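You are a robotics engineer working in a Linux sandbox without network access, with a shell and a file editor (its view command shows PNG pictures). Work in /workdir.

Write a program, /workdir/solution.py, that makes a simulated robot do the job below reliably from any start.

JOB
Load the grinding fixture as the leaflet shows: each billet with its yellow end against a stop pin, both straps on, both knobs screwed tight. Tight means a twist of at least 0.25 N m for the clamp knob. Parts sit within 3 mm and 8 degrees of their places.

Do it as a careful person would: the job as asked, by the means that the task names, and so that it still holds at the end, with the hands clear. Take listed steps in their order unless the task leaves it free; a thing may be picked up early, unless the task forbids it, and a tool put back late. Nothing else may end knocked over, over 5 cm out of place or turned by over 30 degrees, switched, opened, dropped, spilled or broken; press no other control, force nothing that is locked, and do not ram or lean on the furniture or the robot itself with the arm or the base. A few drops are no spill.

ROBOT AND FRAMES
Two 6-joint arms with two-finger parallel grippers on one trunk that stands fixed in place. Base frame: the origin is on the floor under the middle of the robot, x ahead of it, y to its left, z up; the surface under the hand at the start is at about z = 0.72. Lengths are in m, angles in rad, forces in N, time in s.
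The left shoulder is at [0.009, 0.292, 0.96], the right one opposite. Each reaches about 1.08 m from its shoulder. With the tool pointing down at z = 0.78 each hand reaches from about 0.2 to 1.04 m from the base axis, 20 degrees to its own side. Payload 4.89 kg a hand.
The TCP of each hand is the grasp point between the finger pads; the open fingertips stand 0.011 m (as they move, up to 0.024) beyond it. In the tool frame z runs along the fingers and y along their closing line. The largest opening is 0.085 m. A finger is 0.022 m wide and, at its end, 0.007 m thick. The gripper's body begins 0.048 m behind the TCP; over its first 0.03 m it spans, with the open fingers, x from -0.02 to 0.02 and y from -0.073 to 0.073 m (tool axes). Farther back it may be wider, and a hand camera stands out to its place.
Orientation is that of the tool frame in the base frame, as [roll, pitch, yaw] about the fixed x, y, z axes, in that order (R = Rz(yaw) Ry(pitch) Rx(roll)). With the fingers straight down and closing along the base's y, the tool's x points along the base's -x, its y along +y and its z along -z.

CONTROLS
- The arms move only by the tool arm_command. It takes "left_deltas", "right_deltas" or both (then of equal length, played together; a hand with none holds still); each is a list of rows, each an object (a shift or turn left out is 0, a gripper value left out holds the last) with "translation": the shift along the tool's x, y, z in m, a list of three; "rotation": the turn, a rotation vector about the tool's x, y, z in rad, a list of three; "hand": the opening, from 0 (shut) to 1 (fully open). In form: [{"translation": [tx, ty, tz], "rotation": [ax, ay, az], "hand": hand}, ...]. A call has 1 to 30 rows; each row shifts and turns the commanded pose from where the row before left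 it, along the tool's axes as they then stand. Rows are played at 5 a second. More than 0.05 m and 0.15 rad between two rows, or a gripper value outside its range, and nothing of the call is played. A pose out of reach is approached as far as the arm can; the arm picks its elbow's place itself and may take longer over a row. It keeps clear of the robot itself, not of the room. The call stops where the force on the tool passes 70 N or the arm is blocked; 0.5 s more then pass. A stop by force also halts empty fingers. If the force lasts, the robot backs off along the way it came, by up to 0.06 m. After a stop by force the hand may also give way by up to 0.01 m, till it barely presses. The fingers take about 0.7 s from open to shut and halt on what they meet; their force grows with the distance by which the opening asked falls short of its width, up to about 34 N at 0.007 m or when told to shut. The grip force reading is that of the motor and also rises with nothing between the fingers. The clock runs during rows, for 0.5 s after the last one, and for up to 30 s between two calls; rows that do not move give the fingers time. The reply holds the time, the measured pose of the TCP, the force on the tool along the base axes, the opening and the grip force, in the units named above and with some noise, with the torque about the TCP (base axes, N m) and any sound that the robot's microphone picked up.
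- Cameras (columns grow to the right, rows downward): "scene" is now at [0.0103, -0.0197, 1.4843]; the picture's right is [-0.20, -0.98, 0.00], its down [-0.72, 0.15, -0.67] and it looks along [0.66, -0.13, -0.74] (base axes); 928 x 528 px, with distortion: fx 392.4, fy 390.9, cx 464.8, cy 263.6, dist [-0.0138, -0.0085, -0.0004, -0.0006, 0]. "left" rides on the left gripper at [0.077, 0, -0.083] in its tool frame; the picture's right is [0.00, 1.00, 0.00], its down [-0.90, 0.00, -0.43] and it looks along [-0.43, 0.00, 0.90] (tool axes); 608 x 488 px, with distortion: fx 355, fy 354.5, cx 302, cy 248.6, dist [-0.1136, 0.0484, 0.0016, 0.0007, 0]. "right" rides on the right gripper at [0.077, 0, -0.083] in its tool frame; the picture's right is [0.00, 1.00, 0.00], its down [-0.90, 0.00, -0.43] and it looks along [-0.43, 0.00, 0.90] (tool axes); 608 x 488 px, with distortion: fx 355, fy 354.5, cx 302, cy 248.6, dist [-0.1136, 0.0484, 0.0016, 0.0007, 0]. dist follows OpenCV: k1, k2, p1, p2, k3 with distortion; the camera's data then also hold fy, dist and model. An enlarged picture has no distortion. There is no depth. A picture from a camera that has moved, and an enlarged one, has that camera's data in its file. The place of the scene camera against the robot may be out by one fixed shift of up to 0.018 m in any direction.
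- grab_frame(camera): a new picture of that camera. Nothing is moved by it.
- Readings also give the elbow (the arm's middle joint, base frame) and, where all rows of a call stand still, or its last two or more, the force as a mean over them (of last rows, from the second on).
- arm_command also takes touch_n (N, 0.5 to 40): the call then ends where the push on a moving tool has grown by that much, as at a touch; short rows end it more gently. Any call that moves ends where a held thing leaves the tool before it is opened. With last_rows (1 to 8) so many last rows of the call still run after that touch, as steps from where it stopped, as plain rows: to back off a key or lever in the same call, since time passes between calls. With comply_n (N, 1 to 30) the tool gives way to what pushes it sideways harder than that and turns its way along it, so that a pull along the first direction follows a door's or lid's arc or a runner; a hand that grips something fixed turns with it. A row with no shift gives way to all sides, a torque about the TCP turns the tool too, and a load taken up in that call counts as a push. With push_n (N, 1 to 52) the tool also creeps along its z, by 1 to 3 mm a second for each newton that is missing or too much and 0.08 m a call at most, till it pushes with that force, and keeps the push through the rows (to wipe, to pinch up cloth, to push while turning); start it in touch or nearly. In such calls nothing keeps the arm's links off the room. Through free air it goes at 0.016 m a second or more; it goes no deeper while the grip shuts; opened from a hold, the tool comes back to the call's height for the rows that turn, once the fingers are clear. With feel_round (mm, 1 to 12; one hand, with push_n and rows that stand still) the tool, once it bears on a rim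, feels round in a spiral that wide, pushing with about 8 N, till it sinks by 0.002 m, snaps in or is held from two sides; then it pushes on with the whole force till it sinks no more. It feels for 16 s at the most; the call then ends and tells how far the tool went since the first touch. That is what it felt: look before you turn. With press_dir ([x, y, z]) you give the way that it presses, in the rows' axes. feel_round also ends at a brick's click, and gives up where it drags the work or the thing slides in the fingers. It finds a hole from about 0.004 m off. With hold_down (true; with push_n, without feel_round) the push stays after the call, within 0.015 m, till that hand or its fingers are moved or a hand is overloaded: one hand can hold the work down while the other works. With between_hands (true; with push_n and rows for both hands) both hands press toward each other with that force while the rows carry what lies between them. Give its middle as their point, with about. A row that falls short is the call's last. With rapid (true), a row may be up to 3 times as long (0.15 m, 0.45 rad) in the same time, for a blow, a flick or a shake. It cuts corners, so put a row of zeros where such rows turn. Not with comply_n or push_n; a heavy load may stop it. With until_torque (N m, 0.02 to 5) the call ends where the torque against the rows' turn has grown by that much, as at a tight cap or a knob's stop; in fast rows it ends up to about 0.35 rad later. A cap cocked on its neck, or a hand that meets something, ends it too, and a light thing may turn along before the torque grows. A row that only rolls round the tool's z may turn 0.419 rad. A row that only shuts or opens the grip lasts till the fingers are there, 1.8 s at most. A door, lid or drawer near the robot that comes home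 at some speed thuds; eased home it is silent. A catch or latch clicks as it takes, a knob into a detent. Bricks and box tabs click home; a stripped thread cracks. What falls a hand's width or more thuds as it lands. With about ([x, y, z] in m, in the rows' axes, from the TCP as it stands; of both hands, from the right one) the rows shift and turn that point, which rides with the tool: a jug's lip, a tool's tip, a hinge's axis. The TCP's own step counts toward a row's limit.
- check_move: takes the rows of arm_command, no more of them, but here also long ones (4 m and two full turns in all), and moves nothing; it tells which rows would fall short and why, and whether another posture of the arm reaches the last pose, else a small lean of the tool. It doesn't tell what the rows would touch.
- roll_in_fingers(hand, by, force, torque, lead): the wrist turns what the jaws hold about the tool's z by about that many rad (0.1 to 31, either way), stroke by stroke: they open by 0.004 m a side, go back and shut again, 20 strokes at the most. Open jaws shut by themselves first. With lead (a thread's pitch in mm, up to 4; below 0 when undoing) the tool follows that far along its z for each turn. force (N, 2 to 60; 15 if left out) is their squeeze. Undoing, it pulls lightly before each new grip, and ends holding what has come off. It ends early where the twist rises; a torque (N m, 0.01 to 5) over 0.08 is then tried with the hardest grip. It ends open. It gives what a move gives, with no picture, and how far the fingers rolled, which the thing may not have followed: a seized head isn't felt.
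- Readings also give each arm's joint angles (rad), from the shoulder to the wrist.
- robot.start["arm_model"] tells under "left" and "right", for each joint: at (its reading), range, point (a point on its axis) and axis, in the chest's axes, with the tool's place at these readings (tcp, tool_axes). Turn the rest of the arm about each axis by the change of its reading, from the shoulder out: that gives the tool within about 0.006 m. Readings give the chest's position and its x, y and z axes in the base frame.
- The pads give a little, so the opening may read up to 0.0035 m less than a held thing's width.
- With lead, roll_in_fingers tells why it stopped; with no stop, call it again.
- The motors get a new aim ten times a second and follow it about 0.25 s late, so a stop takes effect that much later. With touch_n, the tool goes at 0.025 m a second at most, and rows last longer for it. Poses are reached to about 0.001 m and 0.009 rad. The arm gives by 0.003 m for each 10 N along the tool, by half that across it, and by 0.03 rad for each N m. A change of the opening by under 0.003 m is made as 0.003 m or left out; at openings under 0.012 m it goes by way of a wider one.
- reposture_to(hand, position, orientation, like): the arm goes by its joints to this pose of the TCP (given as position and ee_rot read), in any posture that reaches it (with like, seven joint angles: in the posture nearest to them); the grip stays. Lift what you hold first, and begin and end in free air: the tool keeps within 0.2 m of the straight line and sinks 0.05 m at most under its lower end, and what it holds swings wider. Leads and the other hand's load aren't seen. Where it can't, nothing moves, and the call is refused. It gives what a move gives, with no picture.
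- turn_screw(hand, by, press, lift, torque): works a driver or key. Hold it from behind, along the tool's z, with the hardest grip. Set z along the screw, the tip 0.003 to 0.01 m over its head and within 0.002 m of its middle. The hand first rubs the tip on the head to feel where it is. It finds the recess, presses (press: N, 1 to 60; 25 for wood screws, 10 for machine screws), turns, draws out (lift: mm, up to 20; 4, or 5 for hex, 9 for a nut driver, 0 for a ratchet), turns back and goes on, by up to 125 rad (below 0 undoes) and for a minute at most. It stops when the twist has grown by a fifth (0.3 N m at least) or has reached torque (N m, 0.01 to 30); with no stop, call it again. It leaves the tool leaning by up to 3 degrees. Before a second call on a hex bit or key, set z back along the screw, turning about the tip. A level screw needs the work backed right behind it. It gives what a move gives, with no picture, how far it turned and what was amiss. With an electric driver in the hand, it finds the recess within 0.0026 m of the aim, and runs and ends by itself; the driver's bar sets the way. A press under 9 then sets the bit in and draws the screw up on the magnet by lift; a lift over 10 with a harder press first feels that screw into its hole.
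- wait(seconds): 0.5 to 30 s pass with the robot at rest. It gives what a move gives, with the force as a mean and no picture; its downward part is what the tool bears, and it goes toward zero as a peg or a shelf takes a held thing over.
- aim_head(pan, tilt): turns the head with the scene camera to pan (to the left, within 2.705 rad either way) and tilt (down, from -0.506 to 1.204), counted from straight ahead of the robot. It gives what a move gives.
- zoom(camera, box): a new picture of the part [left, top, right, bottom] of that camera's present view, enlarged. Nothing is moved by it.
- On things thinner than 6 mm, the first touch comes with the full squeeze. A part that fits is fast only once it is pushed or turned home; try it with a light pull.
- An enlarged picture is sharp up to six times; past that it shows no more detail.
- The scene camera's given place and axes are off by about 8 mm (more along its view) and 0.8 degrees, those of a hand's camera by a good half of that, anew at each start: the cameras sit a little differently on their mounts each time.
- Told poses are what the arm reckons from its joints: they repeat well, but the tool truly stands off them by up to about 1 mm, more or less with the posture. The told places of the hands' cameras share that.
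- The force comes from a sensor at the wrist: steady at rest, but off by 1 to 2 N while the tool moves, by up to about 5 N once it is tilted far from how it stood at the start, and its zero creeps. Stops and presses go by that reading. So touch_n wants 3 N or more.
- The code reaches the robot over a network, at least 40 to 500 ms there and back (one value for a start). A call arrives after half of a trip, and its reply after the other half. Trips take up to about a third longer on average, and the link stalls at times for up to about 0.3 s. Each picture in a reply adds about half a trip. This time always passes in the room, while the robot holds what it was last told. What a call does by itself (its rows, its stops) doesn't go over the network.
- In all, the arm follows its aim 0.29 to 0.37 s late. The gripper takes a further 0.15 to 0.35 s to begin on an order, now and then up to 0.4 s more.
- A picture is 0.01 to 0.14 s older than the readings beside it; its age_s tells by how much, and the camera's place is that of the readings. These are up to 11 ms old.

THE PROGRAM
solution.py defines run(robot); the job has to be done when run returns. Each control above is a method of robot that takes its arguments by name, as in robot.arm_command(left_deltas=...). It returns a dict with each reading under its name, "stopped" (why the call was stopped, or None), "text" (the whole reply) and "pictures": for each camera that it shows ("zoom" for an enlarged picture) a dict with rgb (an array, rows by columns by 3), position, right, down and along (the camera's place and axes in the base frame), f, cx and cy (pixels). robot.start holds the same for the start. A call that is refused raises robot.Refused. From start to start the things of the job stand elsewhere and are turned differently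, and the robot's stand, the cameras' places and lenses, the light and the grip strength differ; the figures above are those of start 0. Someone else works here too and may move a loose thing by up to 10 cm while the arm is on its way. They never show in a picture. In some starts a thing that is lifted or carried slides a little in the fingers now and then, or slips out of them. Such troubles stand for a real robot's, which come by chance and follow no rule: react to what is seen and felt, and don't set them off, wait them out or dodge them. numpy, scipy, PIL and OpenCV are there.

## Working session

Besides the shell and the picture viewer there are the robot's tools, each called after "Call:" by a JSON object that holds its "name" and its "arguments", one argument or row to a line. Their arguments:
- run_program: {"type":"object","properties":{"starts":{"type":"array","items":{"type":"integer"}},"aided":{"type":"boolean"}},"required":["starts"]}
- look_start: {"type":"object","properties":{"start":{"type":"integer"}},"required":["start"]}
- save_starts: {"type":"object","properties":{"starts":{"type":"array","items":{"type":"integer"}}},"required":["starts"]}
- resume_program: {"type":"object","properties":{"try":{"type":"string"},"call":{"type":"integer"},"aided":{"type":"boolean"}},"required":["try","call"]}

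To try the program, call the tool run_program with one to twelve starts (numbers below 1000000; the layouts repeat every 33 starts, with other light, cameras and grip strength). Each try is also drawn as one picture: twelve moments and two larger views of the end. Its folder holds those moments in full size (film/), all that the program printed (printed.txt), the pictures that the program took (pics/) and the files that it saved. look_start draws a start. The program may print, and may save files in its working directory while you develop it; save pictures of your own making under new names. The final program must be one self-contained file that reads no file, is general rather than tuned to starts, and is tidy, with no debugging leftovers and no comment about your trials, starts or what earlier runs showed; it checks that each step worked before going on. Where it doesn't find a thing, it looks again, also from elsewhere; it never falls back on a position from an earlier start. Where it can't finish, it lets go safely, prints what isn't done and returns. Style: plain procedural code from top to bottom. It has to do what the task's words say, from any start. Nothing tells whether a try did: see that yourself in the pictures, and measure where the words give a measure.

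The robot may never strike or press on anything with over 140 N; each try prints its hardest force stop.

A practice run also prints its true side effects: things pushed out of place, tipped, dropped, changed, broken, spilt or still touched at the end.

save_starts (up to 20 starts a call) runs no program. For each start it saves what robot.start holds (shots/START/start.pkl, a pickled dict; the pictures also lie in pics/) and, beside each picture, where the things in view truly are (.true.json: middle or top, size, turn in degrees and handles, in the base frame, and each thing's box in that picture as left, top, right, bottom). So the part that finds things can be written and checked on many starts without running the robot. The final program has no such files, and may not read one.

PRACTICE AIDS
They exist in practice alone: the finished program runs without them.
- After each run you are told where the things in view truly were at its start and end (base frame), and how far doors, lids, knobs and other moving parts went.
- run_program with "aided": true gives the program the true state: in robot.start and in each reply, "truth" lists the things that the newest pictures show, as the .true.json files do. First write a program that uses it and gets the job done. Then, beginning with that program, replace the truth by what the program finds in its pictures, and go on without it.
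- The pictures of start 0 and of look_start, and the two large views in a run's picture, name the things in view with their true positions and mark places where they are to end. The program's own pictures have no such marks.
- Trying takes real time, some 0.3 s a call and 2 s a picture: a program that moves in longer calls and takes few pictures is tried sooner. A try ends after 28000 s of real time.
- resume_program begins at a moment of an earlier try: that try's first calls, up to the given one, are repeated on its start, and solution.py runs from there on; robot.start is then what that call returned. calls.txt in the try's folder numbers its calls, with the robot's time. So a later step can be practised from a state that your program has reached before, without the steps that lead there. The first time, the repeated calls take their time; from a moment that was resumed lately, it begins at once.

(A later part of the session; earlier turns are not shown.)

View /workdir/dev/a.png

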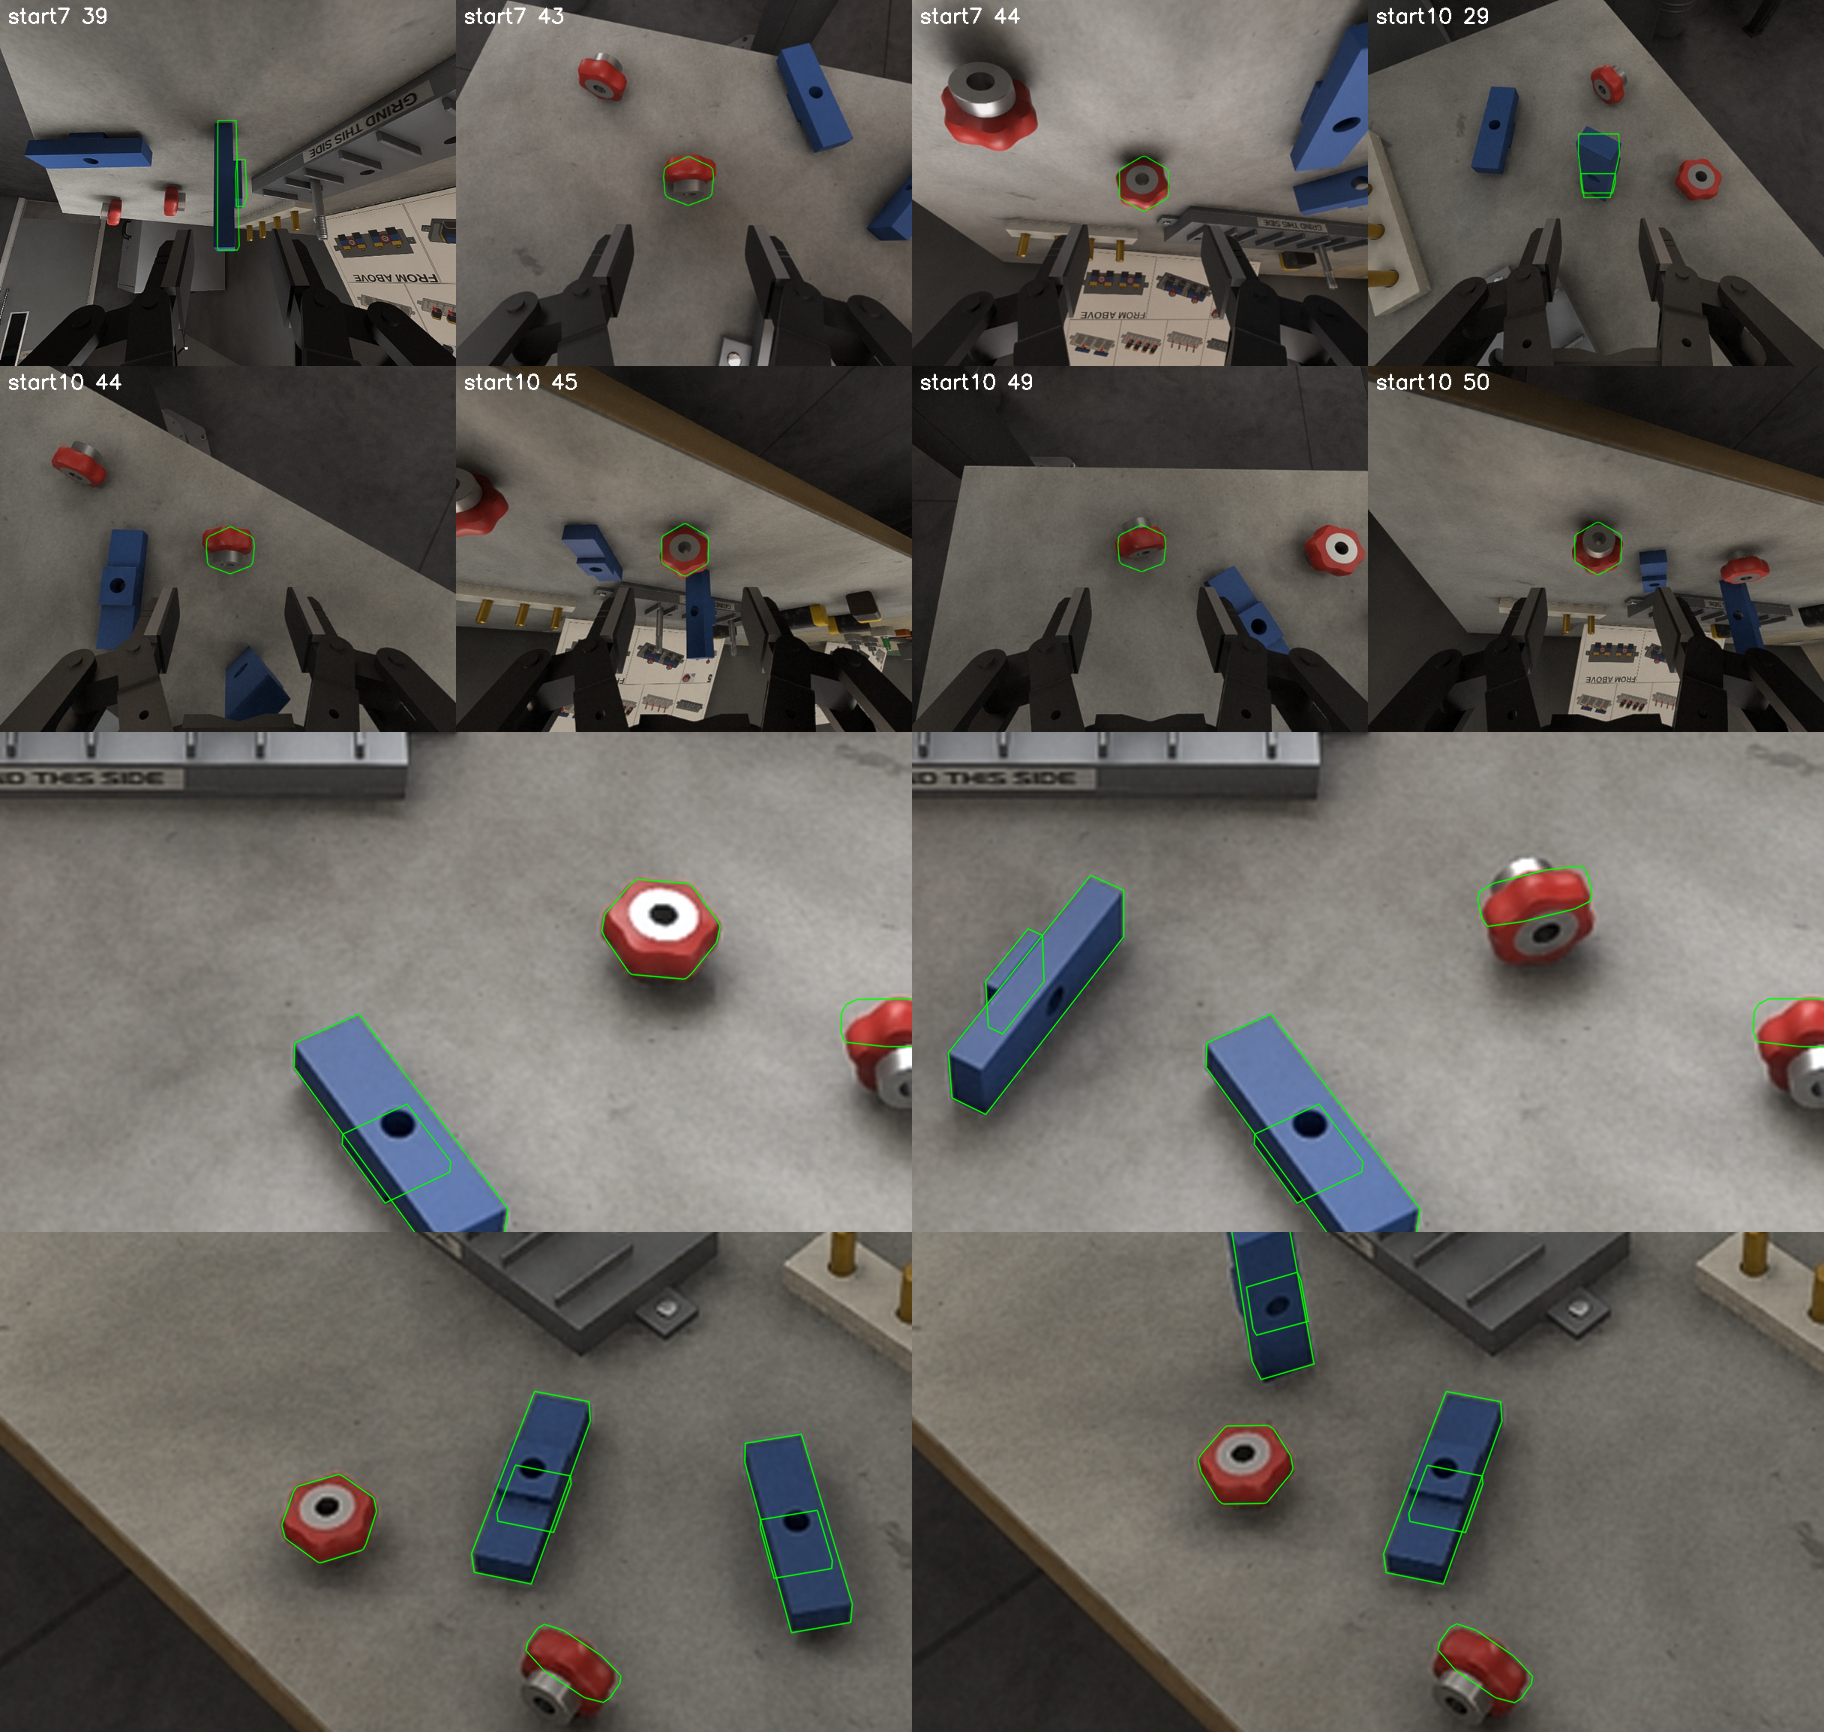

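```bash
cd /workdir/dev; ls; cat build.sh; wc -l p*.py; cat p1_base.py
```

```text
a.png
b.png
build.sh
ed.py
ex1.py
ex2.py
ex3.py
ex4.py
ex5.py
ex6.py
ex7.py
ex8.py
ex_lib.py
fix.pkl
geo.py
lib.py
o_plan.txt
p1_base.py
p2a_solids.py
p2b_parts.py
p3_arms.py
p4_plan.py
p5_job.py
routes.png
t_a.py
t_end.py
t_find.py
t_fix.py
t_fx.py
t_hand.py
t_hold.py
t_knob.py
t_moves.py
t_over.py
t_parts.py
t_place.py
t_place_pics.py
t_plan.py
t_rack.py
t_route.py
util.py
x_collect.py
x_debug.py
x_over.py
#!/bin/sh
cd /workdir/dev; cat p[0-9]*.py $1 > /workdir/solution.py; python -m pyflakes /workdir/solution.py 2>/dev/null; python -c "import ast;ast.parse(open('/workdir/solution.py').read())"; wc -l /workdir/solution.py
  286 p1_base.py
   51 p2a_solids.py
  357 p2b_parts.py
  274 p3_arms.py
  118 p4_plan.py
  324 p5_job.py
 1410 total
"""Load the grinding fixture in the leaflet's order: stop pins, billets, straps, knobs.

The head camera finds the fixture and the loose parts. Both hand cameras are calibrated on the
fixture; they measure each part before it is gripped, in the fingers, and in its place. A part
that no hand can take straight to its place is first set down, upright, in front of the fixture.
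Poses are 4 x 4 matrices in the base frame; lengths are in m, angles in rad.
"""
from types import SimpleNamespace

import cv2
import numpy as np
from scipy.ndimage import map_coordinates, maximum_filter1d
from scipy.optimize import least_squares
from scipy.signal import fftconvolve
from scipy.spatial.transform import Rotation

ARMS = ("right", "left")
UP = np.array([0.0, 0.0, 1.0])
BENCH_Z, CEILING = 0.72, 1.1
FULL_OPENING, RELEASE, WRIST_RADIUS = 0.085, 0.012, 0.075
SHOULDERS = {"right": np.array([0.06, -0.42, 0.96]), "left": np.array([0.06, 0.42, 0.96])}
PARKING = {"right": (0.35, -0.45, 1.05), "left": (0.40, 0.50, 1.05)}
CAMERA_AT, CAMERA_ALONG = np.array([0.077, 0, -0.083]), np.array([-0.43, 0, 0.90])

# The fixture's frame: on the bench between the studs, x along the plate, y toward the stop pins.
PLATE_TOP, RIB_TOP, STUD_TOP = 0.020, 0.028, 0.0817
PLATE_HALF, PLATE_FRONT, PLATE_BACK = 0.135, -0.0288, 0.0662
LANES = (-0.098, -0.034, 0.034, 0.098)
STUDS = (-0.066, 0.066)
PITCH, TIGHT = 1.5, 0.45
HOLE_Y = 0.0356
WORK_AREA = ((-0.48, 0.46), (-0.245, 0.36))
FIXTURE_BOUNDS = np.array([(x, y, z) for x in (-0.16, 0.16) for y in (-0.05, 0.07) for z in (0, 0.1)])
LEAFLET_FACE = np.array([(-0.21, 0, 0), (0.21, 0, 0), (0.21, 0.138, 0.265), (-0.21, 0.138, 0.265)])
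RACK_TOP = 0.016
RACK_FACE = np.array([(-0.088, -0.016, RACK_TOP), (0.088, -0.016, RACK_TOP),
                      (0.088, 0.016, RACK_TOP), (-0.088, 0.016, RACK_TOP)])

# How far a part may shift and turn in a fit: on the level, leaning on something, in the fingers.
RESTING = np.array([0.01, 0.01, 0, 0, 0, 0.3])
ON_AXIS = np.array([0.0005, 0.0005, 0.01, 0, 0, 0.3])
LEANING = np.array([0.01, 0.01, 0.005, 0.2, 0.2, 0.3])
PINCHED = np.array([0.003, 0.0005, 0.003, 0.005, 0.08, 0.01])
SLIDES = [(drop, swing) for swing in (0, -0.25, 0.25, -0.5, 0.5, -0.75, 0.75) for drop in (0, 0.007)]

# What is known while the program runs.
S = SimpleNamespace()


class Trouble(Exception):
    """A step didn't work; the text says which."""


# ---------------------------------------------------------------- geometry

def frame(position=(0, 0, 0), yaw=0.0, pitch=0.0, roll=0.0):
    pose = np.eye(4)
    pose[:3, :3] = Rotation.from_euler("xyz", [roll, pitch, yaw]).as_matrix()
    pose[:3, 3] = position
    return pose


def nudge(shift_and_turn):
    pose = np.eye(4)
    pose[:3, :3] = Rotation.from_rotvec(shift_and_turn[3:]).as_matrix()
    pose[:3, 3] = shift_and_turn[:3]
    return pose


def tool_frame(position, yaw, tilt=0.0):
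    """Fingers down, the camera's side toward yaw; a tilt points the fingers toward that side."""
    return frame(position, yaw, -tilt, np.pi)


def shifted(pose, shift):
    pose = pose.copy()
    pose[..., :3, 3] += shift
    return pose


def backed(pose, distance):
    return shifted(pose, -distance * pose[..., :3, 2])


def apply(pose, points):
    return np.asarray(points) @ pose[:3, :3].T + pose[:3, 3]


def inverse(pose):
    return np.linalg.inv(pose)


def yaw_of(pose):
    return np.arctan2(pose[1, 0], pose[0, 0])


def angle_between(a, b):
    return np.arccos(np.clip((np.trace(a[:3, :3].T @ b[:3, :3]) - 1) / 2, -1, 1))


def distance_between(a, b):
    return np.linalg.norm(a[:3, 3] - b[:3, 3])


def wrapped(angle):
    return (angle + np.pi) % (2 * np.pi) - np.pi


def circle(radius, z=0.0, count=24):
    angles = np.arange(count) * 2 * np.pi / count
    return np.c_[radius * np.cos(angles), radius * np.sin(angles), np.full(count, z)]


def corners(xs, ys, zs):
    return np.array([(x, y, z) for x in xs for y in ys for z in zs], float)


# ---------------------------------------------------------------- pictures

def told_pose(picture):
    pose = np.eye(4)
    pose[:3] = np.array([picture[key] for key in ("right", "down", "along", "position")]).T
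    return pose


def view_of(camera, picture):
    return SimpleNamespace(camera=camera, told=told_pose(picture), rgb=np.asarray(picture["rgb"]),
                           f=picture["f"], centre=np.array([picture["cx"], picture["cy"]]))


def camera_pose(view, mount=None):
    return view.told @ nudge(S.mount[view.camera] if mount is None else mount)


def project(view, points, mount=None):
    seen = apply(inverse(camera_pose(view, mount)), points)
    return view.centre + view.f * seen[..., :2] / np.maximum(seen[..., 2:], 0.01)


def at_height(view, pixel, z):
    pose = camera_pose(view)
    ray = pose[:3, :3] @ np.append((pixel - view.centre) / view.f, 1.0)
    return pose[:3, 3] + ray * (z - pose[2, 3]) / min(ray[2], -0.01)


def pixels_per_metre(view, point):
    return view.f / max(apply(inverse(camera_pose(view)), point)[2], 0.02)


def sample(image, pixels):
    return map_coordinates(image, [pixels[..., 1], pixels[..., 0]], order=1, mode="nearest")


def in_picture(view, pixels, margin=3):
    height, width = view.rgb.shape[:2]
    return ((pixels >= margin) & (pixels < [width - margin, height - margin])).all(axis=-1)


def grey_of(view):
    """The logarithm of the brightness, so that contrasts don't depend on the light."""
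    return np.log(cv2.GaussianBlur(view.rgb.astype(np.float32).mean(axis=2), (0, 0), 0.7) + 25)


def find_edges(image, pixels, normals, signs, reach, least):
    """Along each normal, the best step that rises (sign 1), falls (-1) or does either (0)."""
    offsets = np.arange(-reach, reach + 0.1, 0.2)
    line = pixels[:, None] + offsets[:, None] * normals[:, None]
    step = sample(image, line + normals[:, None]) - sample(image, line - normals[:, None])
    step = np.where(signs[:, None] == 0, np.abs(step), step * signs[:, None])
    best = (step * (1 - 0.3 * (offsets / reach) ** 2)).argmax(axis=1)
    rows = np.arange(len(pixels))
    found = (step[rows, best] > least) & (best > 0) & (best < len(offsets) - 1)
    return found, line[rows, best]


# ---------------------------------------------------------------- the fixture and its neighbours

def fixture_edges(ribs=False):
    """Points on the fixture's edges, their outward normals, and how the brightness changes."""
    ring, along = circle(1.0), np.linspace(-0.95, 0.95, 24)
    middle, half = (PLATE_BACK + PLATE_FRONT) / 2, (PLATE_BACK - PLATE_FRONT) / 2
    edges = [(0.0061 * ring + (x, HOLE_Y, PLATE_TOP), ring, 1) for x in LANES]
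    for side in (-1, 1):
        edges.append((corners(along * PLATE_HALF, [middle + side * half], [PLATE_TOP]),
                      (0, side, 0), min(side, 0)))
        edges.append((corners([side * PLATE_HALF], middle + along * half, [PLATE_TOP]),
                      (side, 0, 0), 0))
        if ribs:
            edges += [(corners([x + side * 0.019], along * 0.025, [PLATE_TOP]), (1, 0, 0), 0)
                      for x in LANES]
    if not ribs:
        edges += [(0.004 * ring + (x, 0, STUD_TOP), ring, -1) for x in STUDS]
    return (np.vstack([points for points, _, _ in edges]),
            np.vstack([np.broadcast_to(normal, (24, 3)) for _, normal, _ in edges]),
            np.repeat([sign for _, _, sign in edges], 24))


def seek_fixture(view, centre, span, yaws):
    """Match the directions of the fixture's edges in a top view; gives the likeliest pose."""
    cell = 0.002
    axis = np.arange(-span, span, cell)
    x, y = np.meshgrid(centre[0] + axis, centre[1] + axis)
    pixels = project(view, np.dstack([x, y, np.full_like(x, BENCH_Z + PLATE_TOP + 0.002)]))
    blur = max(0.4 * cell * pixels_per_metre(view, [*centre[:2], BENCH_Z]), 0.3)
    top = sample(cv2.GaussianBlur(grey_of(view), (0, 0), blur), pixels)
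    slope = np.gradient(top, axis=1) + 1j * np.gradient(top, axis=0)
    field = slope ** 2 / (np.abs(slope) ** 2 + 0.03 ** 2) * in_picture(view, pixels)
    points, normals, _ = fixture_edges(ribs=True)
    best, best_score = None, -np.inf
    for yaw in yaws:
        turn = frame(yaw=yaw)
        cells = np.round(apply(turn, points)[:, :2] / cell).astype(int)
        pattern = np.zeros((161, 161), complex)
        np.add.at(pattern, (80 - cells[:, 1], 80 - cells[:, 0]),
                  (apply(turn, normals) @ [1, -1j, 0]) ** 2)
        score = fftconvolve(field, pattern, "same").real.astype(np.float32) / len(points)
        score = cv2.GaussianBlur(score, (0, 0), 0.7)
        peak = np.unravel_index(score.argmax(), score.shape)
        if score[peak] > best_score:
            best, best_score = frame([x[peak], y[peak], BENCH_Z], yaw), score[peak]
    return best


def fit_fixture(views, guesses, firmness, expected=None):
    """Fit the fixture's pose and the camera's place on its mount to the edges in the views.

    Each view's guess is where the fixture seems to be in it. firmness says, for x, y, z and yaw,
    how far it may be from the expected pose, or else from the first guess. Gives the pose, the
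    mount, and the share of the edges that fit.
    """
    points, normals, signs = fixture_edges()
    tangents = np.cross(UP, normals)
    greys = [grey_of(view) for view in views]
    expected = guesses[0] if expected is None else expected
    start = np.append(expected[:3, 3], yaw_of(expected))
    spread = np.r_[0.008, 0.008, 0.012, 0.012, 0.012, 0.012, firmness]
    values = np.zeros(10)

    def pose_of(v):
        return frame(start[:3] + v[6:9], start[3] + v[9])

    def misses(v):
        placed = apply(pose_of(v), points)
        return np.concatenate([((project(view, placed[found], v[:6]) - marks) * across).sum(axis=1)
                               for view, (found, marks, across) in zip(views, seen)])

    for turn, reach in enumerate((0.004, 0.003, 0.002, 0.0012, 0.0012)):
        seen = []
        for view, grey, guess in zip(views, greys, guesses):
            pose, mount = (guess, None) if turn == 0 else (pose_of(values), values[:6])
            pixels = project(view, apply(pose, points), mount)
            along = project(view, apply(pose, points + 1e-4 * tangents), mount) - pixels
            across = along[:, ::-1] * [-1, 1] / np.linalg.norm(along, axis=1, keepdims=True)
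            found, marks = find_edges(grey, pixels, across, signs,
                                      max(2.0, reach * pixels_per_metre(view, pose[:3, 3])), 0.06)
            found &= in_picture(view, pixels)
            seen.append((found, marks[found], across[found]))
        for scale in (30.0, 3.0, 1.0) if turn == 0 else (0.6,):
            values = spread * least_squares(
                lambda v: np.append(misses(v * spread), 2 * v), values / spread,
                loss="cauchy", f_scale=scale).x
    share = (np.abs(misses(values)) < 1.0).sum() / (len(points) * len(views))
    return pose_of(values), values[:6], share


def seek_bright_face(view, face, usual, spans):
    """Find a white four-cornered face near its usual pose by the contrast along its border."""
    steps = np.linspace(0.05, 0.95, 16)[:, None]
    inner, outer = [], []
    for a, b, c in zip(face, np.roll(face, -1, axis=0), np.roll(face, -2, axis=0)):
        inward = 0.003 * (c - b) / np.linalg.norm(c - b)
        inner.append(a + steps * (b - a) + inward)
        outer.append(a + steps * (b - a) - inward)
    border, grey = np.array([np.vstack(inner), np.vstack(outer)]), grey_of(view)
    best = usual
    for span_x, span_y, span_yaw, cell in (spans + (0.004,), (0.004, 0.004, 0.03, 0.001)):
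        shifts = corners(np.arange(-span_x, span_x + 1e-6, cell),
                         np.arange(-span_y, span_y + 1e-6, cell), [0]) @ best[:3, :3].T
        found = []
        for yaw in np.linspace(-span_yaw, span_yaw, 2 * int(span_yaw / (5 * cell)) + 1):
            pose = best @ frame(yaw=yaw)
            seen = sample(grey, project(view, apply(pose, border) + shifts[:, None, None]))
            score = np.clip(seen[:, 0] - seen[:, 1], -0.25, 0.25).mean(axis=1)
            found.append((score.max(), shifted(pose, shifts[score.argmax()])))
        best = max(found, key=lambda item: item[0])[1]
    return best
```

```bash
cd /workdir/dev; cat p2a_solids.py p2b_parts.py
```

```text
# ---------------------------------------------------------------- solid things

def box(pose, xs, ys, zs):
    """A box as the transform into its own frame and its half sizes."""
    limits = np.array([xs, ys, zs], float)
    return inverse(pose @ frame(limits.mean(axis=1))), np.abs(limits[:, 1] - limits[:, 0]) / 2


def distance_to(points, boxes):
    """The distance from each point to the nearest box; negative inside one."""
    into, half = (np.array(column) for column in zip(*boxes))
    x, y, z = (np.abs(points @ into[:, axis, :3].T + into[:, axis, 3]) - half[:, axis]
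               for axis in range(3))
    outside = np.sqrt(np.maximum(x, 0) ** 2 + np.maximum(y, 0) ** 2 + np.maximum(z, 0) ** 2)
    return (outside + np.minimum(np.maximum(np.maximum(x, y), z), 0)).min(axis=-1)


def lift_over(points, boxes, room):
    """How far each point has to rise, or may sink, to be just that much room above the boxes."""
    into, half = (np.array(column) for column in zip(*boxes))
    enters, leaves = -np.inf, np.inf
    for axis in range(3):
        rate = into[:, axis, 2] + 1e-9
        middle = -(points @ into[:, axis, :3].T + into[:, axis, 3]) / rate
        reach = (half[:, axis] + room) / np.abs(rate)
        enters, leaves = np.maximum(enters, middle - reach), np.minimum(leaves, middle + reach)
    return np.where(enters < leaves, leaves, -np.inf).max(axis=-1)


def boxes_of(part):
    return [box(part.pose @ frame(yaw=yaw), *limits) for yaw, *limits in part.kind.boxes]


def solids(parts, bench=True, studs=True):
    """Boxes for the bench, the wall, what stands fixed on the bench, and the given parts."""
    slope = np.arctan2(LEAFLET_FACE[2, 2], LEAFLET_FACE[2, 1])
    boxes = [box(S.fixture, (-2, 2), (0.45, 0.6), (0, 2)),
             box(S.fixture, (-PLATE_HALF, PLATE_HALF), (PLATE_FRONT, PLATE_BACK), (0, PLATE_TOP)),
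             box(S.fixture, (-0.155, 0.155), (0.004, 0.034), (0, 0.01)),
             box(S.rack, (-0.088, 0.088), (-0.016, 0.016), (0, RACK_TOP)),
             box(S.leaflet @ frame(roll=slope), (-0.21, 0.21), (0, 0.3), (-0.08, 0))]
    boxes += [box(S.fixture, (x + side * 0.0175, x + side * 0.0205), (-0.027, 0.0235), (0, RIB_TOP))
              for x in LANES for side in (-1, 1)]
    if bench:
        boxes.append(box(S.fixture, (-2, 2), (-2, 2), (-0.1, 0)))
    if studs:
        boxes += [box(S.fixture, (x - 0.005, x + 0.005), (-0.005, 0.005), (0, STUD_TOP))
                  for x in STUDS]
    return boxes + [one for part in parts for one in boxes_of(part)]


# ---------------------------------------------------------------- the four kinds of parts

def fingertip(opening):
    """How far the fingers end beyond the TCP."""
    return np.interp(opening, [0.012, 0.034, 0.051, 0.068, 0.085],
                     [0.0249, 0.0237, 0.0213, 0.0175, 0.0115])


def grips_at(point, depth, width, heading, tilts, cost=0.0, seats=0.35, skew=0.0, roll=0.0):
    """Grips, in the part's frame, whose fingers reach the depth beyond the point.

    A skew grip comes in askew and turns the part as it shuts; a rolled one comes from the part's
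    side. Grips that are tilted no more than seats may put the part in its place; the others only
    fetch it or turn it over.
    """
    grips, base = [], frame(point, roll=roll)
    for tilt in tilts:
        settled, askew = (backed(base @ tool_frame((0, 0, 0), heading + turn, tilt),
                                 fingertip(width) - depth) for turn in (0, skew))
        span = width / np.cos(skew) + 0.03 * np.tan(abs(skew))
        for spare, extra in ((0.018, 0.0), (0.009, 0.5)):
            grips.append(SimpleNamespace(
                pose=askew, settled=settled, width=width, seats=abs(tilt) + abs(roll) <= seats,
                opening=min(span + spare, FULL_OPENING),
                cost=cost + extra + 2 * abs(tilt) + 6 * abs(skew)))
    return grips


def body_of(boxes):
    """Points all over a part's boxes, each of which is given by its yaw and its limits."""
    return np.vstack([apply(frame(yaw=yaw), corners(*[
        np.linspace(low, high, 2 + int((high - low) / 0.013)) for low, high in limits]))
        for yaw, *limits in boxes])


def turns_about_z(count):
    return [frame(yaw=2 * np.pi * step / count) for step in range(count)]


def pin_kind():
    rod = np.vstack([circle(radius, z) for radius, z in
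                     ((0.005, -0.021), (0.006, -0.02), (0.006, 0.02), (0.005, 0.021))])
    boxes = [(0, (-0.006, 0.006), (-0.006, 0.006), (-0.021, 0.021))]
    return SimpleNamespace(
        name="stop pin", colour="yellow", step=0, pieces=[("yellow", rod)],
        boxes=boxes, body=body_of(boxes), rests=[(np.eye(4), 0), (ON_END, np.pi)],
        alike=np.array([flip @ turn for turn in turns_about_z(24)
                        for flip in (np.eye(4), UPSIDE_DOWN)]),
        grips=grips_at((0, 0, 0.0115), 0.0095, 0.012, 0, (0, -0.33, 0.33, 0.7))
        + grips_at((0, 0, -0.005), -0.0046, 0.012, 0, SLANTS, 2.0)
        + grips_at((0, 0, 0), 0.003, 0.012, 0, [np.pi / 2]),
        places=[frame([x, HOLE_Y, 0.027]) for x in LANES],
        play=0.003, entry=0.014, seated=0.003, floor=PLATE_TOP)


def billet_kind():
    rounding = circle(0.004)[:, [0, 2, 1]]
    shank, end = [(corners([-0.0125, 0.0125], ys, [-0.0125, 0.0125])[:, None] + rounding)
                  .reshape(-1, 3) for ys in ((-0.035, 0.021), (0.021, 0.035))]
    boxes = [(0, (-0.0165, 0.0165), (-0.035, 0.035), (-0.0165, 0.0165))]
    tilts, grips = (0, -0.33, 0.33, -0.55, 0.55, -0.78, 0.78, 0.95), []
    for heading in (-np.pi / 2, np.pi / 2):
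        for skew in (0, -0.2, 0.2):
            grips += grips_at((0, 0, 0.006), 0.0105, 0.07, heading + np.pi / 2, tilts,
                              1 + 15 * abs(skew), -1, skew)
        grips += grips_at((0, 0, 0.006), 0.0105, 0.033, heading, tilts, 0.0, -1)
        for y in (-0.0165, 0.0165):
            grips += grips_at((0, y, 0.006), 0.0105, 0.033, heading, tilts, 0.25,
                              0.35 if y < 0 else -1)
            for skew in np.outer([0.2, 0.4, 0.6, 0.8], [-1, 1]).ravel():
                grips += grips_at((0, y, 0.006), 0.0105, 0.033, heading, tilts[3:], 0.25, -1, skew)
    return SimpleNamespace(
        name="billet", colour="yellow", step=1, pieces=[("yellow", end), ("dark", shank)],
        boxes=boxes, body=body_of(boxes), rests=[(np.eye(4), 2 * np.pi)],
        alike=np.array([frame(pitch=step * np.pi / 2) for step in range(4)]), grips=grips,
        places=[frame([x, HOLE_Y - 0.041, 0.0365]) for x in LANES],
        play=0.0028, entry=0.008, seated=0.002, floor=0.0)


def strap_kind():
    bar = (-0.047, 0.047), (-0.013, 0.013), (-0.004, 0.01)
    lug = (-0.014, 0.014), (-0.013, 0.013), (-0.01, -0.004)
    boxes = [(0, *bar), (0, *lug)]
    grips = [grip for x in (0, -0.015, 0.015) for grip in
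             grips_at((x, 0, 0.0045), 0.0055, 0.026, 0, (0, -0.33, 0.33, 0.6), 50 * abs(x))]
    grips += grips_at((0, 0, 0.0055), 0.005, 0.026, 0, SLANTS)
    for tilts, cost in ((SLANTS, 0.3), ([0], 4.0)):
        grips += grips_at((0, 0, -0.005), 0.005, 0.026, 0, tilts, cost, roll=np.pi)
        for roll in (-np.pi / 2, np.pi / 2):
            grips += grips_at((0, 0, 0), 0.002, 0.02, 0, tilts, cost, roll=roll)
    return SimpleNamespace(
        name="strap", colour="blue", step=2,
        pieces=[("blue", corners(*bar)), ("blue", corners(*lug))], boxes=boxes, body=body_of(boxes),
        rests=[(np.eye(4), np.pi), (UPSIDE_DOWN, np.pi), (ON_SIDE, 2 * np.pi), (ON_END, 2 * np.pi)],
        alike=np.array(turns_about_z(2)), grips=grips,
        places=[frame([x, 0, 0.057]) for x in STUDS],
        play=0.0035, entry=0.0347, seated=0.0045, floor=0.0)


def knob_kind():
    lobe = np.vstack([circle(radius, z) for radius, z in
                      ((0.0024, 0.0), (0.0036, 0.003), (0.0036, 0.0102), (0.0022, 0.013))])
    star = (circle(0.017, 0, 6)[:, None] + lobe).reshape(-1, 3)
    boxes = [(step * np.pi / 3, (-0.02, 0.02), (-0.007, 0.007), (0, 0.013)) for step in range(3)]
    boxes.append((0, (-0.0115, 0.0115), (-0.0115, 0.0115), (-0.013, 0)))
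    return SimpleNamespace(
        name="knob", colour="red", step=3, pieces=[("red", star)], boxes=boxes, body=body_of(boxes),
        rests=[(np.eye(4), np.pi / 3), (UPSIDE_DOWN, np.pi / 3), (ON_END, 2 * np.pi),
               (frame(pitch=1.0), 2 * np.pi)],
        alike=np.array(turns_about_z(24)),
        grips=grips_at((0, 0, 0.007), 0.006, 0.041, 0, (0, -0.33, 0.33, 0.6, *SLANTS), seats=0.0)
        + grips_at((0, 0, -0.005), 0.011, 0.041, 0, SLANTS, roll=np.pi)
        + grips_at((0, 0, 0), 0.01, 0.041, 0, [0], 4.0, roll=np.pi),
        places=[frame([x, 0, 0.089]) for x in STUDS],
        play=0.004, entry=0.0057, seated=0.002, floor=0.0)


SLANTS = (-np.pi / 4, np.pi / 4)
UPSIDE_DOWN, ON_SIDE, ON_END = frame(roll=np.pi), frame(roll=np.pi / 2), frame(pitch=np.pi / 2)
PIN, BILLET, STRAP, KNOB = KINDS = pin_kind(), billet_kind(), strap_kind(), knob_kind()


def part_at(kind, pose, floor=0.0):
    """A part; what it has below the floor, a height over the bench, is hidden in a hole."""
    return SimpleNamespace(kind=kind, pose=pose, floor=floor, place=None)


def is_upright(pose):
    return pose[..., 2, 2] > 0.9


def shown_points(part, points):
    points = apply(part.pose, points)
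    return np.c_[points[:, :2], np.maximum(points[:, 2], BENCH_Z + part.floor - 0.001)]


# ---------------------------------------------------------------- seeing the parts

def hull_of(view, points):
    """Those of the points that make up their outline in the view, in order."""
    pixels = project(view, points).astype(np.float32)
    return points[cv2.convexHull(pixels, returnPoints=False).ravel()]


def paint(image, view, points, value, origin=(0, 0)):
    points = points[apply(inverse(camera_pose(view)), points)[:, 2] > 0.02]
    if len(points):
        pixels = project(view, hull_of(view, points)) - origin
        cv2.fillConvexPoly(image, np.round(16 * pixels).astype(np.int32), value, shift=4)


def filled_in(points):
    """Four corners, given in order, as a grid of points between them."""
    a, b = np.meshgrid(*[np.linspace(0, 1, 30)] * 2)
    return (points[0] + a.reshape(-1, 1) * (points[1] - points[0])
            + b.reshape(-1, 1) * (points[3] - points[0]))


def read_colours(view):
    """Give the view a shade and a mask for each colour, and the region where parts can show."""
    view.usable = np.zeros(view.rgb.shape[:2], np.uint8)
    area = corners(*[np.linspace(*span, 30) for span in WORK_AREA], [0, 0.04])
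    paint(view.usable, view, apply(S.fixture, area), 1)
    bench = view.rgb[view.usable > 0]
    bench = np.median(bench[bench.sum(axis=1) >= np.percentile(bench.sum(axis=1), 35)], axis=0)
    rgb = cv2.GaussianBlur((view.rgb / bench).astype(np.float32), (0, 0), 0.7)
    red, green, blue = rgb.transpose(2, 0, 1)
    wide = np.ones((int(0.07 * view.f / max(camera_pose(view)[2, 3] - BENCH_Z, 0.1)),) * 2)
    bright = np.minimum(rgb.mean(axis=2), 1.0)
    bright /= np.maximum(cv2.morphologyEx(bright, cv2.MORPH_CLOSE, wide), 0.45)
    yellow = cv2.morphologyEx(np.maximum(green - blue, 0) / (red + 0.15), cv2.MORPH_TOPHAT, wide)
    levels = {"yellow": yellow - 0.19, "blue": (blue - red) / (blue + 0.15) - 0.24,
              "red": (red - green - np.abs(green - blue)) / (red + 0.15) - 0.22}
    view.shades = {colour: np.minimum(level, 0.22) for colour, level in levels.items()}
    view.shades["dark"] = -bright
    levels["dark"] = np.minimum(0.56 - bright, -np.max(list(levels.values()), axis=0))
    view.masks = {colour: np.clip(0.5 + level / 0.16, 0, 1) for colour, level in levels.items()}
    paint(view.usable, view, apply(S.leaflet, filled_in(LEAFLET_FACE) + (0, 0.004, 0.008)), 0)
    if view.camera in ARMS:
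        for piece in finger_pieces(view.opening):
            for side in (-1, 1):
                paint(view.usable, view, apply(view.tool, piece * [1, side, 1]), 0)
    return view


def outline(view, part):
    """Points along the part's outline, their outward normals in the picture, and their colours."""
    rings = [hull_of(view, shown_points(part, points)) for _, points in part.kind.pieces]
    hulls = [project(view, ring).astype(np.float32) for ring in rings]
    spacing = cv2.arcLength(cv2.convexHull(np.vstack(hulls)), True) / 100
    found = []
    for (colour, _), ring, hull in zip(part.kind.pieces, rings, hulls):
        along = np.roll(hull, -1, axis=0) - hull
        run = np.r_[0, np.cumsum(np.linalg.norm(along, axis=1))]
        marks = np.arange(spacing / 2, run[-1], spacing)
        points = np.array([np.interp(marks, run, np.r_[values, values[0]]) for values in ring.T]).T
        along = along[np.searchsorted(run, marks, "right") - 1]
        normals = along[:, ::-1] * [1, -1] / np.linalg.norm(along, axis=1, keepdims=True)
        bare = np.array([all(cv2.pointPolygonTest(other, pixel, False) < 0 for other in hulls)
                         for pixel in project(view, points) + normals])
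        found.append((points[bare], normals[bare], np.full(bare.sum(), colour)))
    return [np.concatenate(column) for column in zip(*found)]


def fit_part(view, part, spread, others, axes=None, reach=0.004):
    """Fit a part's pose to its outline.

    spread says how far it may shift along, and turn about, the axes (else upright ones through
    its middle). The other parts and what stands on the bench may hide some of it. The result's
    share says how much of the outline fits, its fill how much has the right colour inside.
    """
    axes = frame(part.pose[:3, 3]) if axes is None else axes
    held, values, hiding = inverse(axes) @ part.pose, np.zeros(7), solids(others)
    scale = pixels_per_metre(view, part.pose[:3, 3])
    if part.kind is PIN and is_upright(part.pose):
        spread = spread * [1, 1, 1, 1, 1, 0]

    def pose_of(v):
        return axes @ nudge(v[:6] * spread) @ held

    def misses(v):
        placed = project(view, apply(pose_of(v) @ inverse(part.pose), points[found]))
        return ((placed - marks[found]) * normals[found]).sum(axis=1) + 0.3 * v[6]

    def costs(v):
        miss, usual = misses(v), max(0.7, width * scale / 4)
        return np.append(0.5 * miss / (1 + (miss / usual) ** 2) ** 0.4, v)

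    for width in (reach, reach, reach / 2, 0.001, 0.001):
        part = part_at(part.kind, pose_of(values), part.floor)
        points, normals, colours = outline(view, part)
        pixels = project(view, points)
        sight = camera_pose(view)[:3, 3] - points
        sight /= np.linalg.norm(sight, axis=1, keepdims=True)
        sight = points + np.arange(0.004, 0.09, 0.003)[:, None, None] * sight
        seen = (distance_to(sight, hiding).min(axis=0) > 0) & in_picture(view, pixels)
        seen &= sample(view.usable, pixels + 2 * normals) > 0
        found, marks = np.zeros(len(points), bool), pixels.copy()
        for colour in set(colours):
            mine = colours == colour
            found[mine], marks[mine] = find_edges(view.shades[colour], pixels[mine], normals[mine],
                                                  -np.ones(mine.sum()), max(width * scale, 2), 0.04)
        found &= seen
        values = least_squares(costs, values).x
    result = part_at(part.kind, pose_of(values), part.floor)
    result.share = (np.abs(misses(values)) < max(1.2, 0.0007 * scale)).sum() / max(seen.sum(), 35)
    inside = (pixels - 0.0015 * scale * normals)[seen & (colours == part.kind.colour)]
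    result.fill = np.append(sample(view.masks[part.kind.colour], inside), [result.share] * 3).mean()
    return result


def evidence(part):
    """How much speaks for a fitted part, from 0 to 1."""
    return (part.share + part.fill) / 2


def match(view, masks, part, slack):
    """Slide the part's silhouette over the masks; gives the best score and the part moved there."""
    eye = camera_pose(view)[:3, 3]
    pieces = sorted(((colour, shown_points(part, points)) for colour, points in part.kind.pieces),
                    key=lambda piece: -np.linalg.norm(piece[1].mean(axis=0) - eye))
    pixels = project(view, np.vstack([points for _, points in pieces]))
    rim = int(0.004 * pixels_per_metre(view, part.pose[:3, 3])) + 3
    origin = np.floor(pixels.min(axis=0)).astype(int) - rim
    size = np.ceil(pixels.max(axis=0)).astype(int) + rim - origin
    labels, colours = np.zeros(size[::-1], np.uint8), list(dict(pieces))
    for colour, points in pieces:
        paint(labels, view, points, 1 + colours.index(colour), origin)
    outside = cv2.distanceTransform((labels == 0).astype(np.uint8), cv2.DIST_L2, 3)

    def cover(colour, region):
        window = cv2.getRectSubPix(masks[colour], size + 2 * slack, origin + (size - 1) / 2)
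        return cv2.matchTemplate(window, np.float32(region / (region.sum() + 1)), cv2.TM_CCORR)

    fills = np.array([cover(colour, labels == label) for label, colour in enumerate(colours, 1)])
    score = (fills.min(axis=0) + fills.mean(axis=0)) / 2
    for colour in colours:
        score -= cover(colour, (outside > 0.4 * rim) & (outside < rim)) * (
            0.7 if colour == part.kind.colour else 0.2)
    row, column = np.unravel_index(score.argmax(), score.shape)
    centre = part.pose[:3, 3]
    moved = at_height(view, project(view, centre) + (column - slack, row - slack), centre[2])
    return score[row, column], part_at(part.kind, shifted(part.pose, moved - centre), part.floor)


def resting_parts(view, kind, pixel, supports):
    """The ways in which a part could rest with its first colour at that pixel."""
    found = []
    for level in (0.0, PLATE_TOP, RIB_TOP, 0.047, 0.053, 0.067):
        if distance_to(at_height(view, pixel, BENCH_Z + level), supports) > 0.03:
            continue
        for rest, period in kind.rests:
            height = BENCH_Z + level - apply(rest, kind.body)[:, 2].min()
            for yaw in np.arange(0, period + 1e-6, np.pi / 18):
                pose = frame((0, 0, height), yaw) @ rest
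                middle = apply(pose, kind.pieces[0][1].mean(axis=0))
                pose = shifted(pose, at_height(view, pixel, middle[2]) - middle)
                if distance_to(apply(pose, kind.body), supports).min() < 0.005:
                    found.append(part_at(kind, pose))
    if kind is PIN:
        pose = frame(at_height(view, pixel, BENCH_Z + 0.031) - 0.006 * UP)
        if (np.abs(apply(inverse(S.rack), pose[:3, 3])[:2]) < (0.085, 0.011)).all():
            found.append(part_at(PIN, pose, RACK_TOP))
    return found


def likelihood(score, part, supports):
    """A match's score, less where the part would hover or cut into things, more where upright."""
    gap = distance_to(shown_points(part, part.kind.body), supports).min()
    return score + 0.12 * is_upright(part.pose) - 0.5 * (part.pose[2, 3] - BENCH_Z) - 40 * abs(gap)


def explain(view, masks, part):
    """Make the masks undecided where the part is: it accounts for its colours and hides others."""
    region = np.zeros_like(view.usable)
    paint(region, view, shown_points(part, 1.15 * part.kind.body), 1)
    for colour, mask in masks.items():
        mask[(region > 0) & ((mask < 0.3) | (colour in dict(part.kind.pieces)))] = 0.3


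def find_parts(view, others, kinds):
    """The loose parts of those kinds that the view shows beside the others."""
    masks = {colour: np.where(view.usable, mask, np.float32(0.3))
             for colour, mask in view.masks.items()}
    for part in others:
        explain(view, masks, part)
    found = []
    for kind in kinds[::-1]:
        untried = np.ones_like(view.usable)
        for _ in range(12):
            blobs = (masks[kind.colour] > 0.5) * untried
            count, labels, stats, centres = cv2.connectedComponentsWithStats(blobs)
            if count < 2:
                break
            label = 1 + stats[1:, 4].argmax()
            scale = pixels_per_metre(view, at_height(view, centres[label], BENCH_Z))
            if stats[label, 4] < (0.009 * scale) ** 2:
                break
            supports = solids(others + found, studs=False)
            matches = [match(view, masks, part, int(stats[label, 2:4].max() / 3) + 3)
                       for part in resting_parts(view, kind, centres[label], supports)]
            matches.sort(key=lambda item: -likelihood(*item, supports))
            fits = [(score, fit_part(view, part, RESTING, others + found))
                    for score, part in matches[:4]]
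            score, part = max(fits, key=lambda fit: likelihood(*fit, supports) + evidence(fit[1]))
            if score > 0.4 and part.share < 0.75:
                leaning = fit_part(view, part, LEANING, others + found)
                part = leaning if leaning.share > part.share + 0.15 else part
            part.score = score
            if score > 0.4 and evidence(part) > 0.6:
                found.append(part)
                explain(view, masks, part)
            else:
                untried[labels == label] = 0
    return found
```

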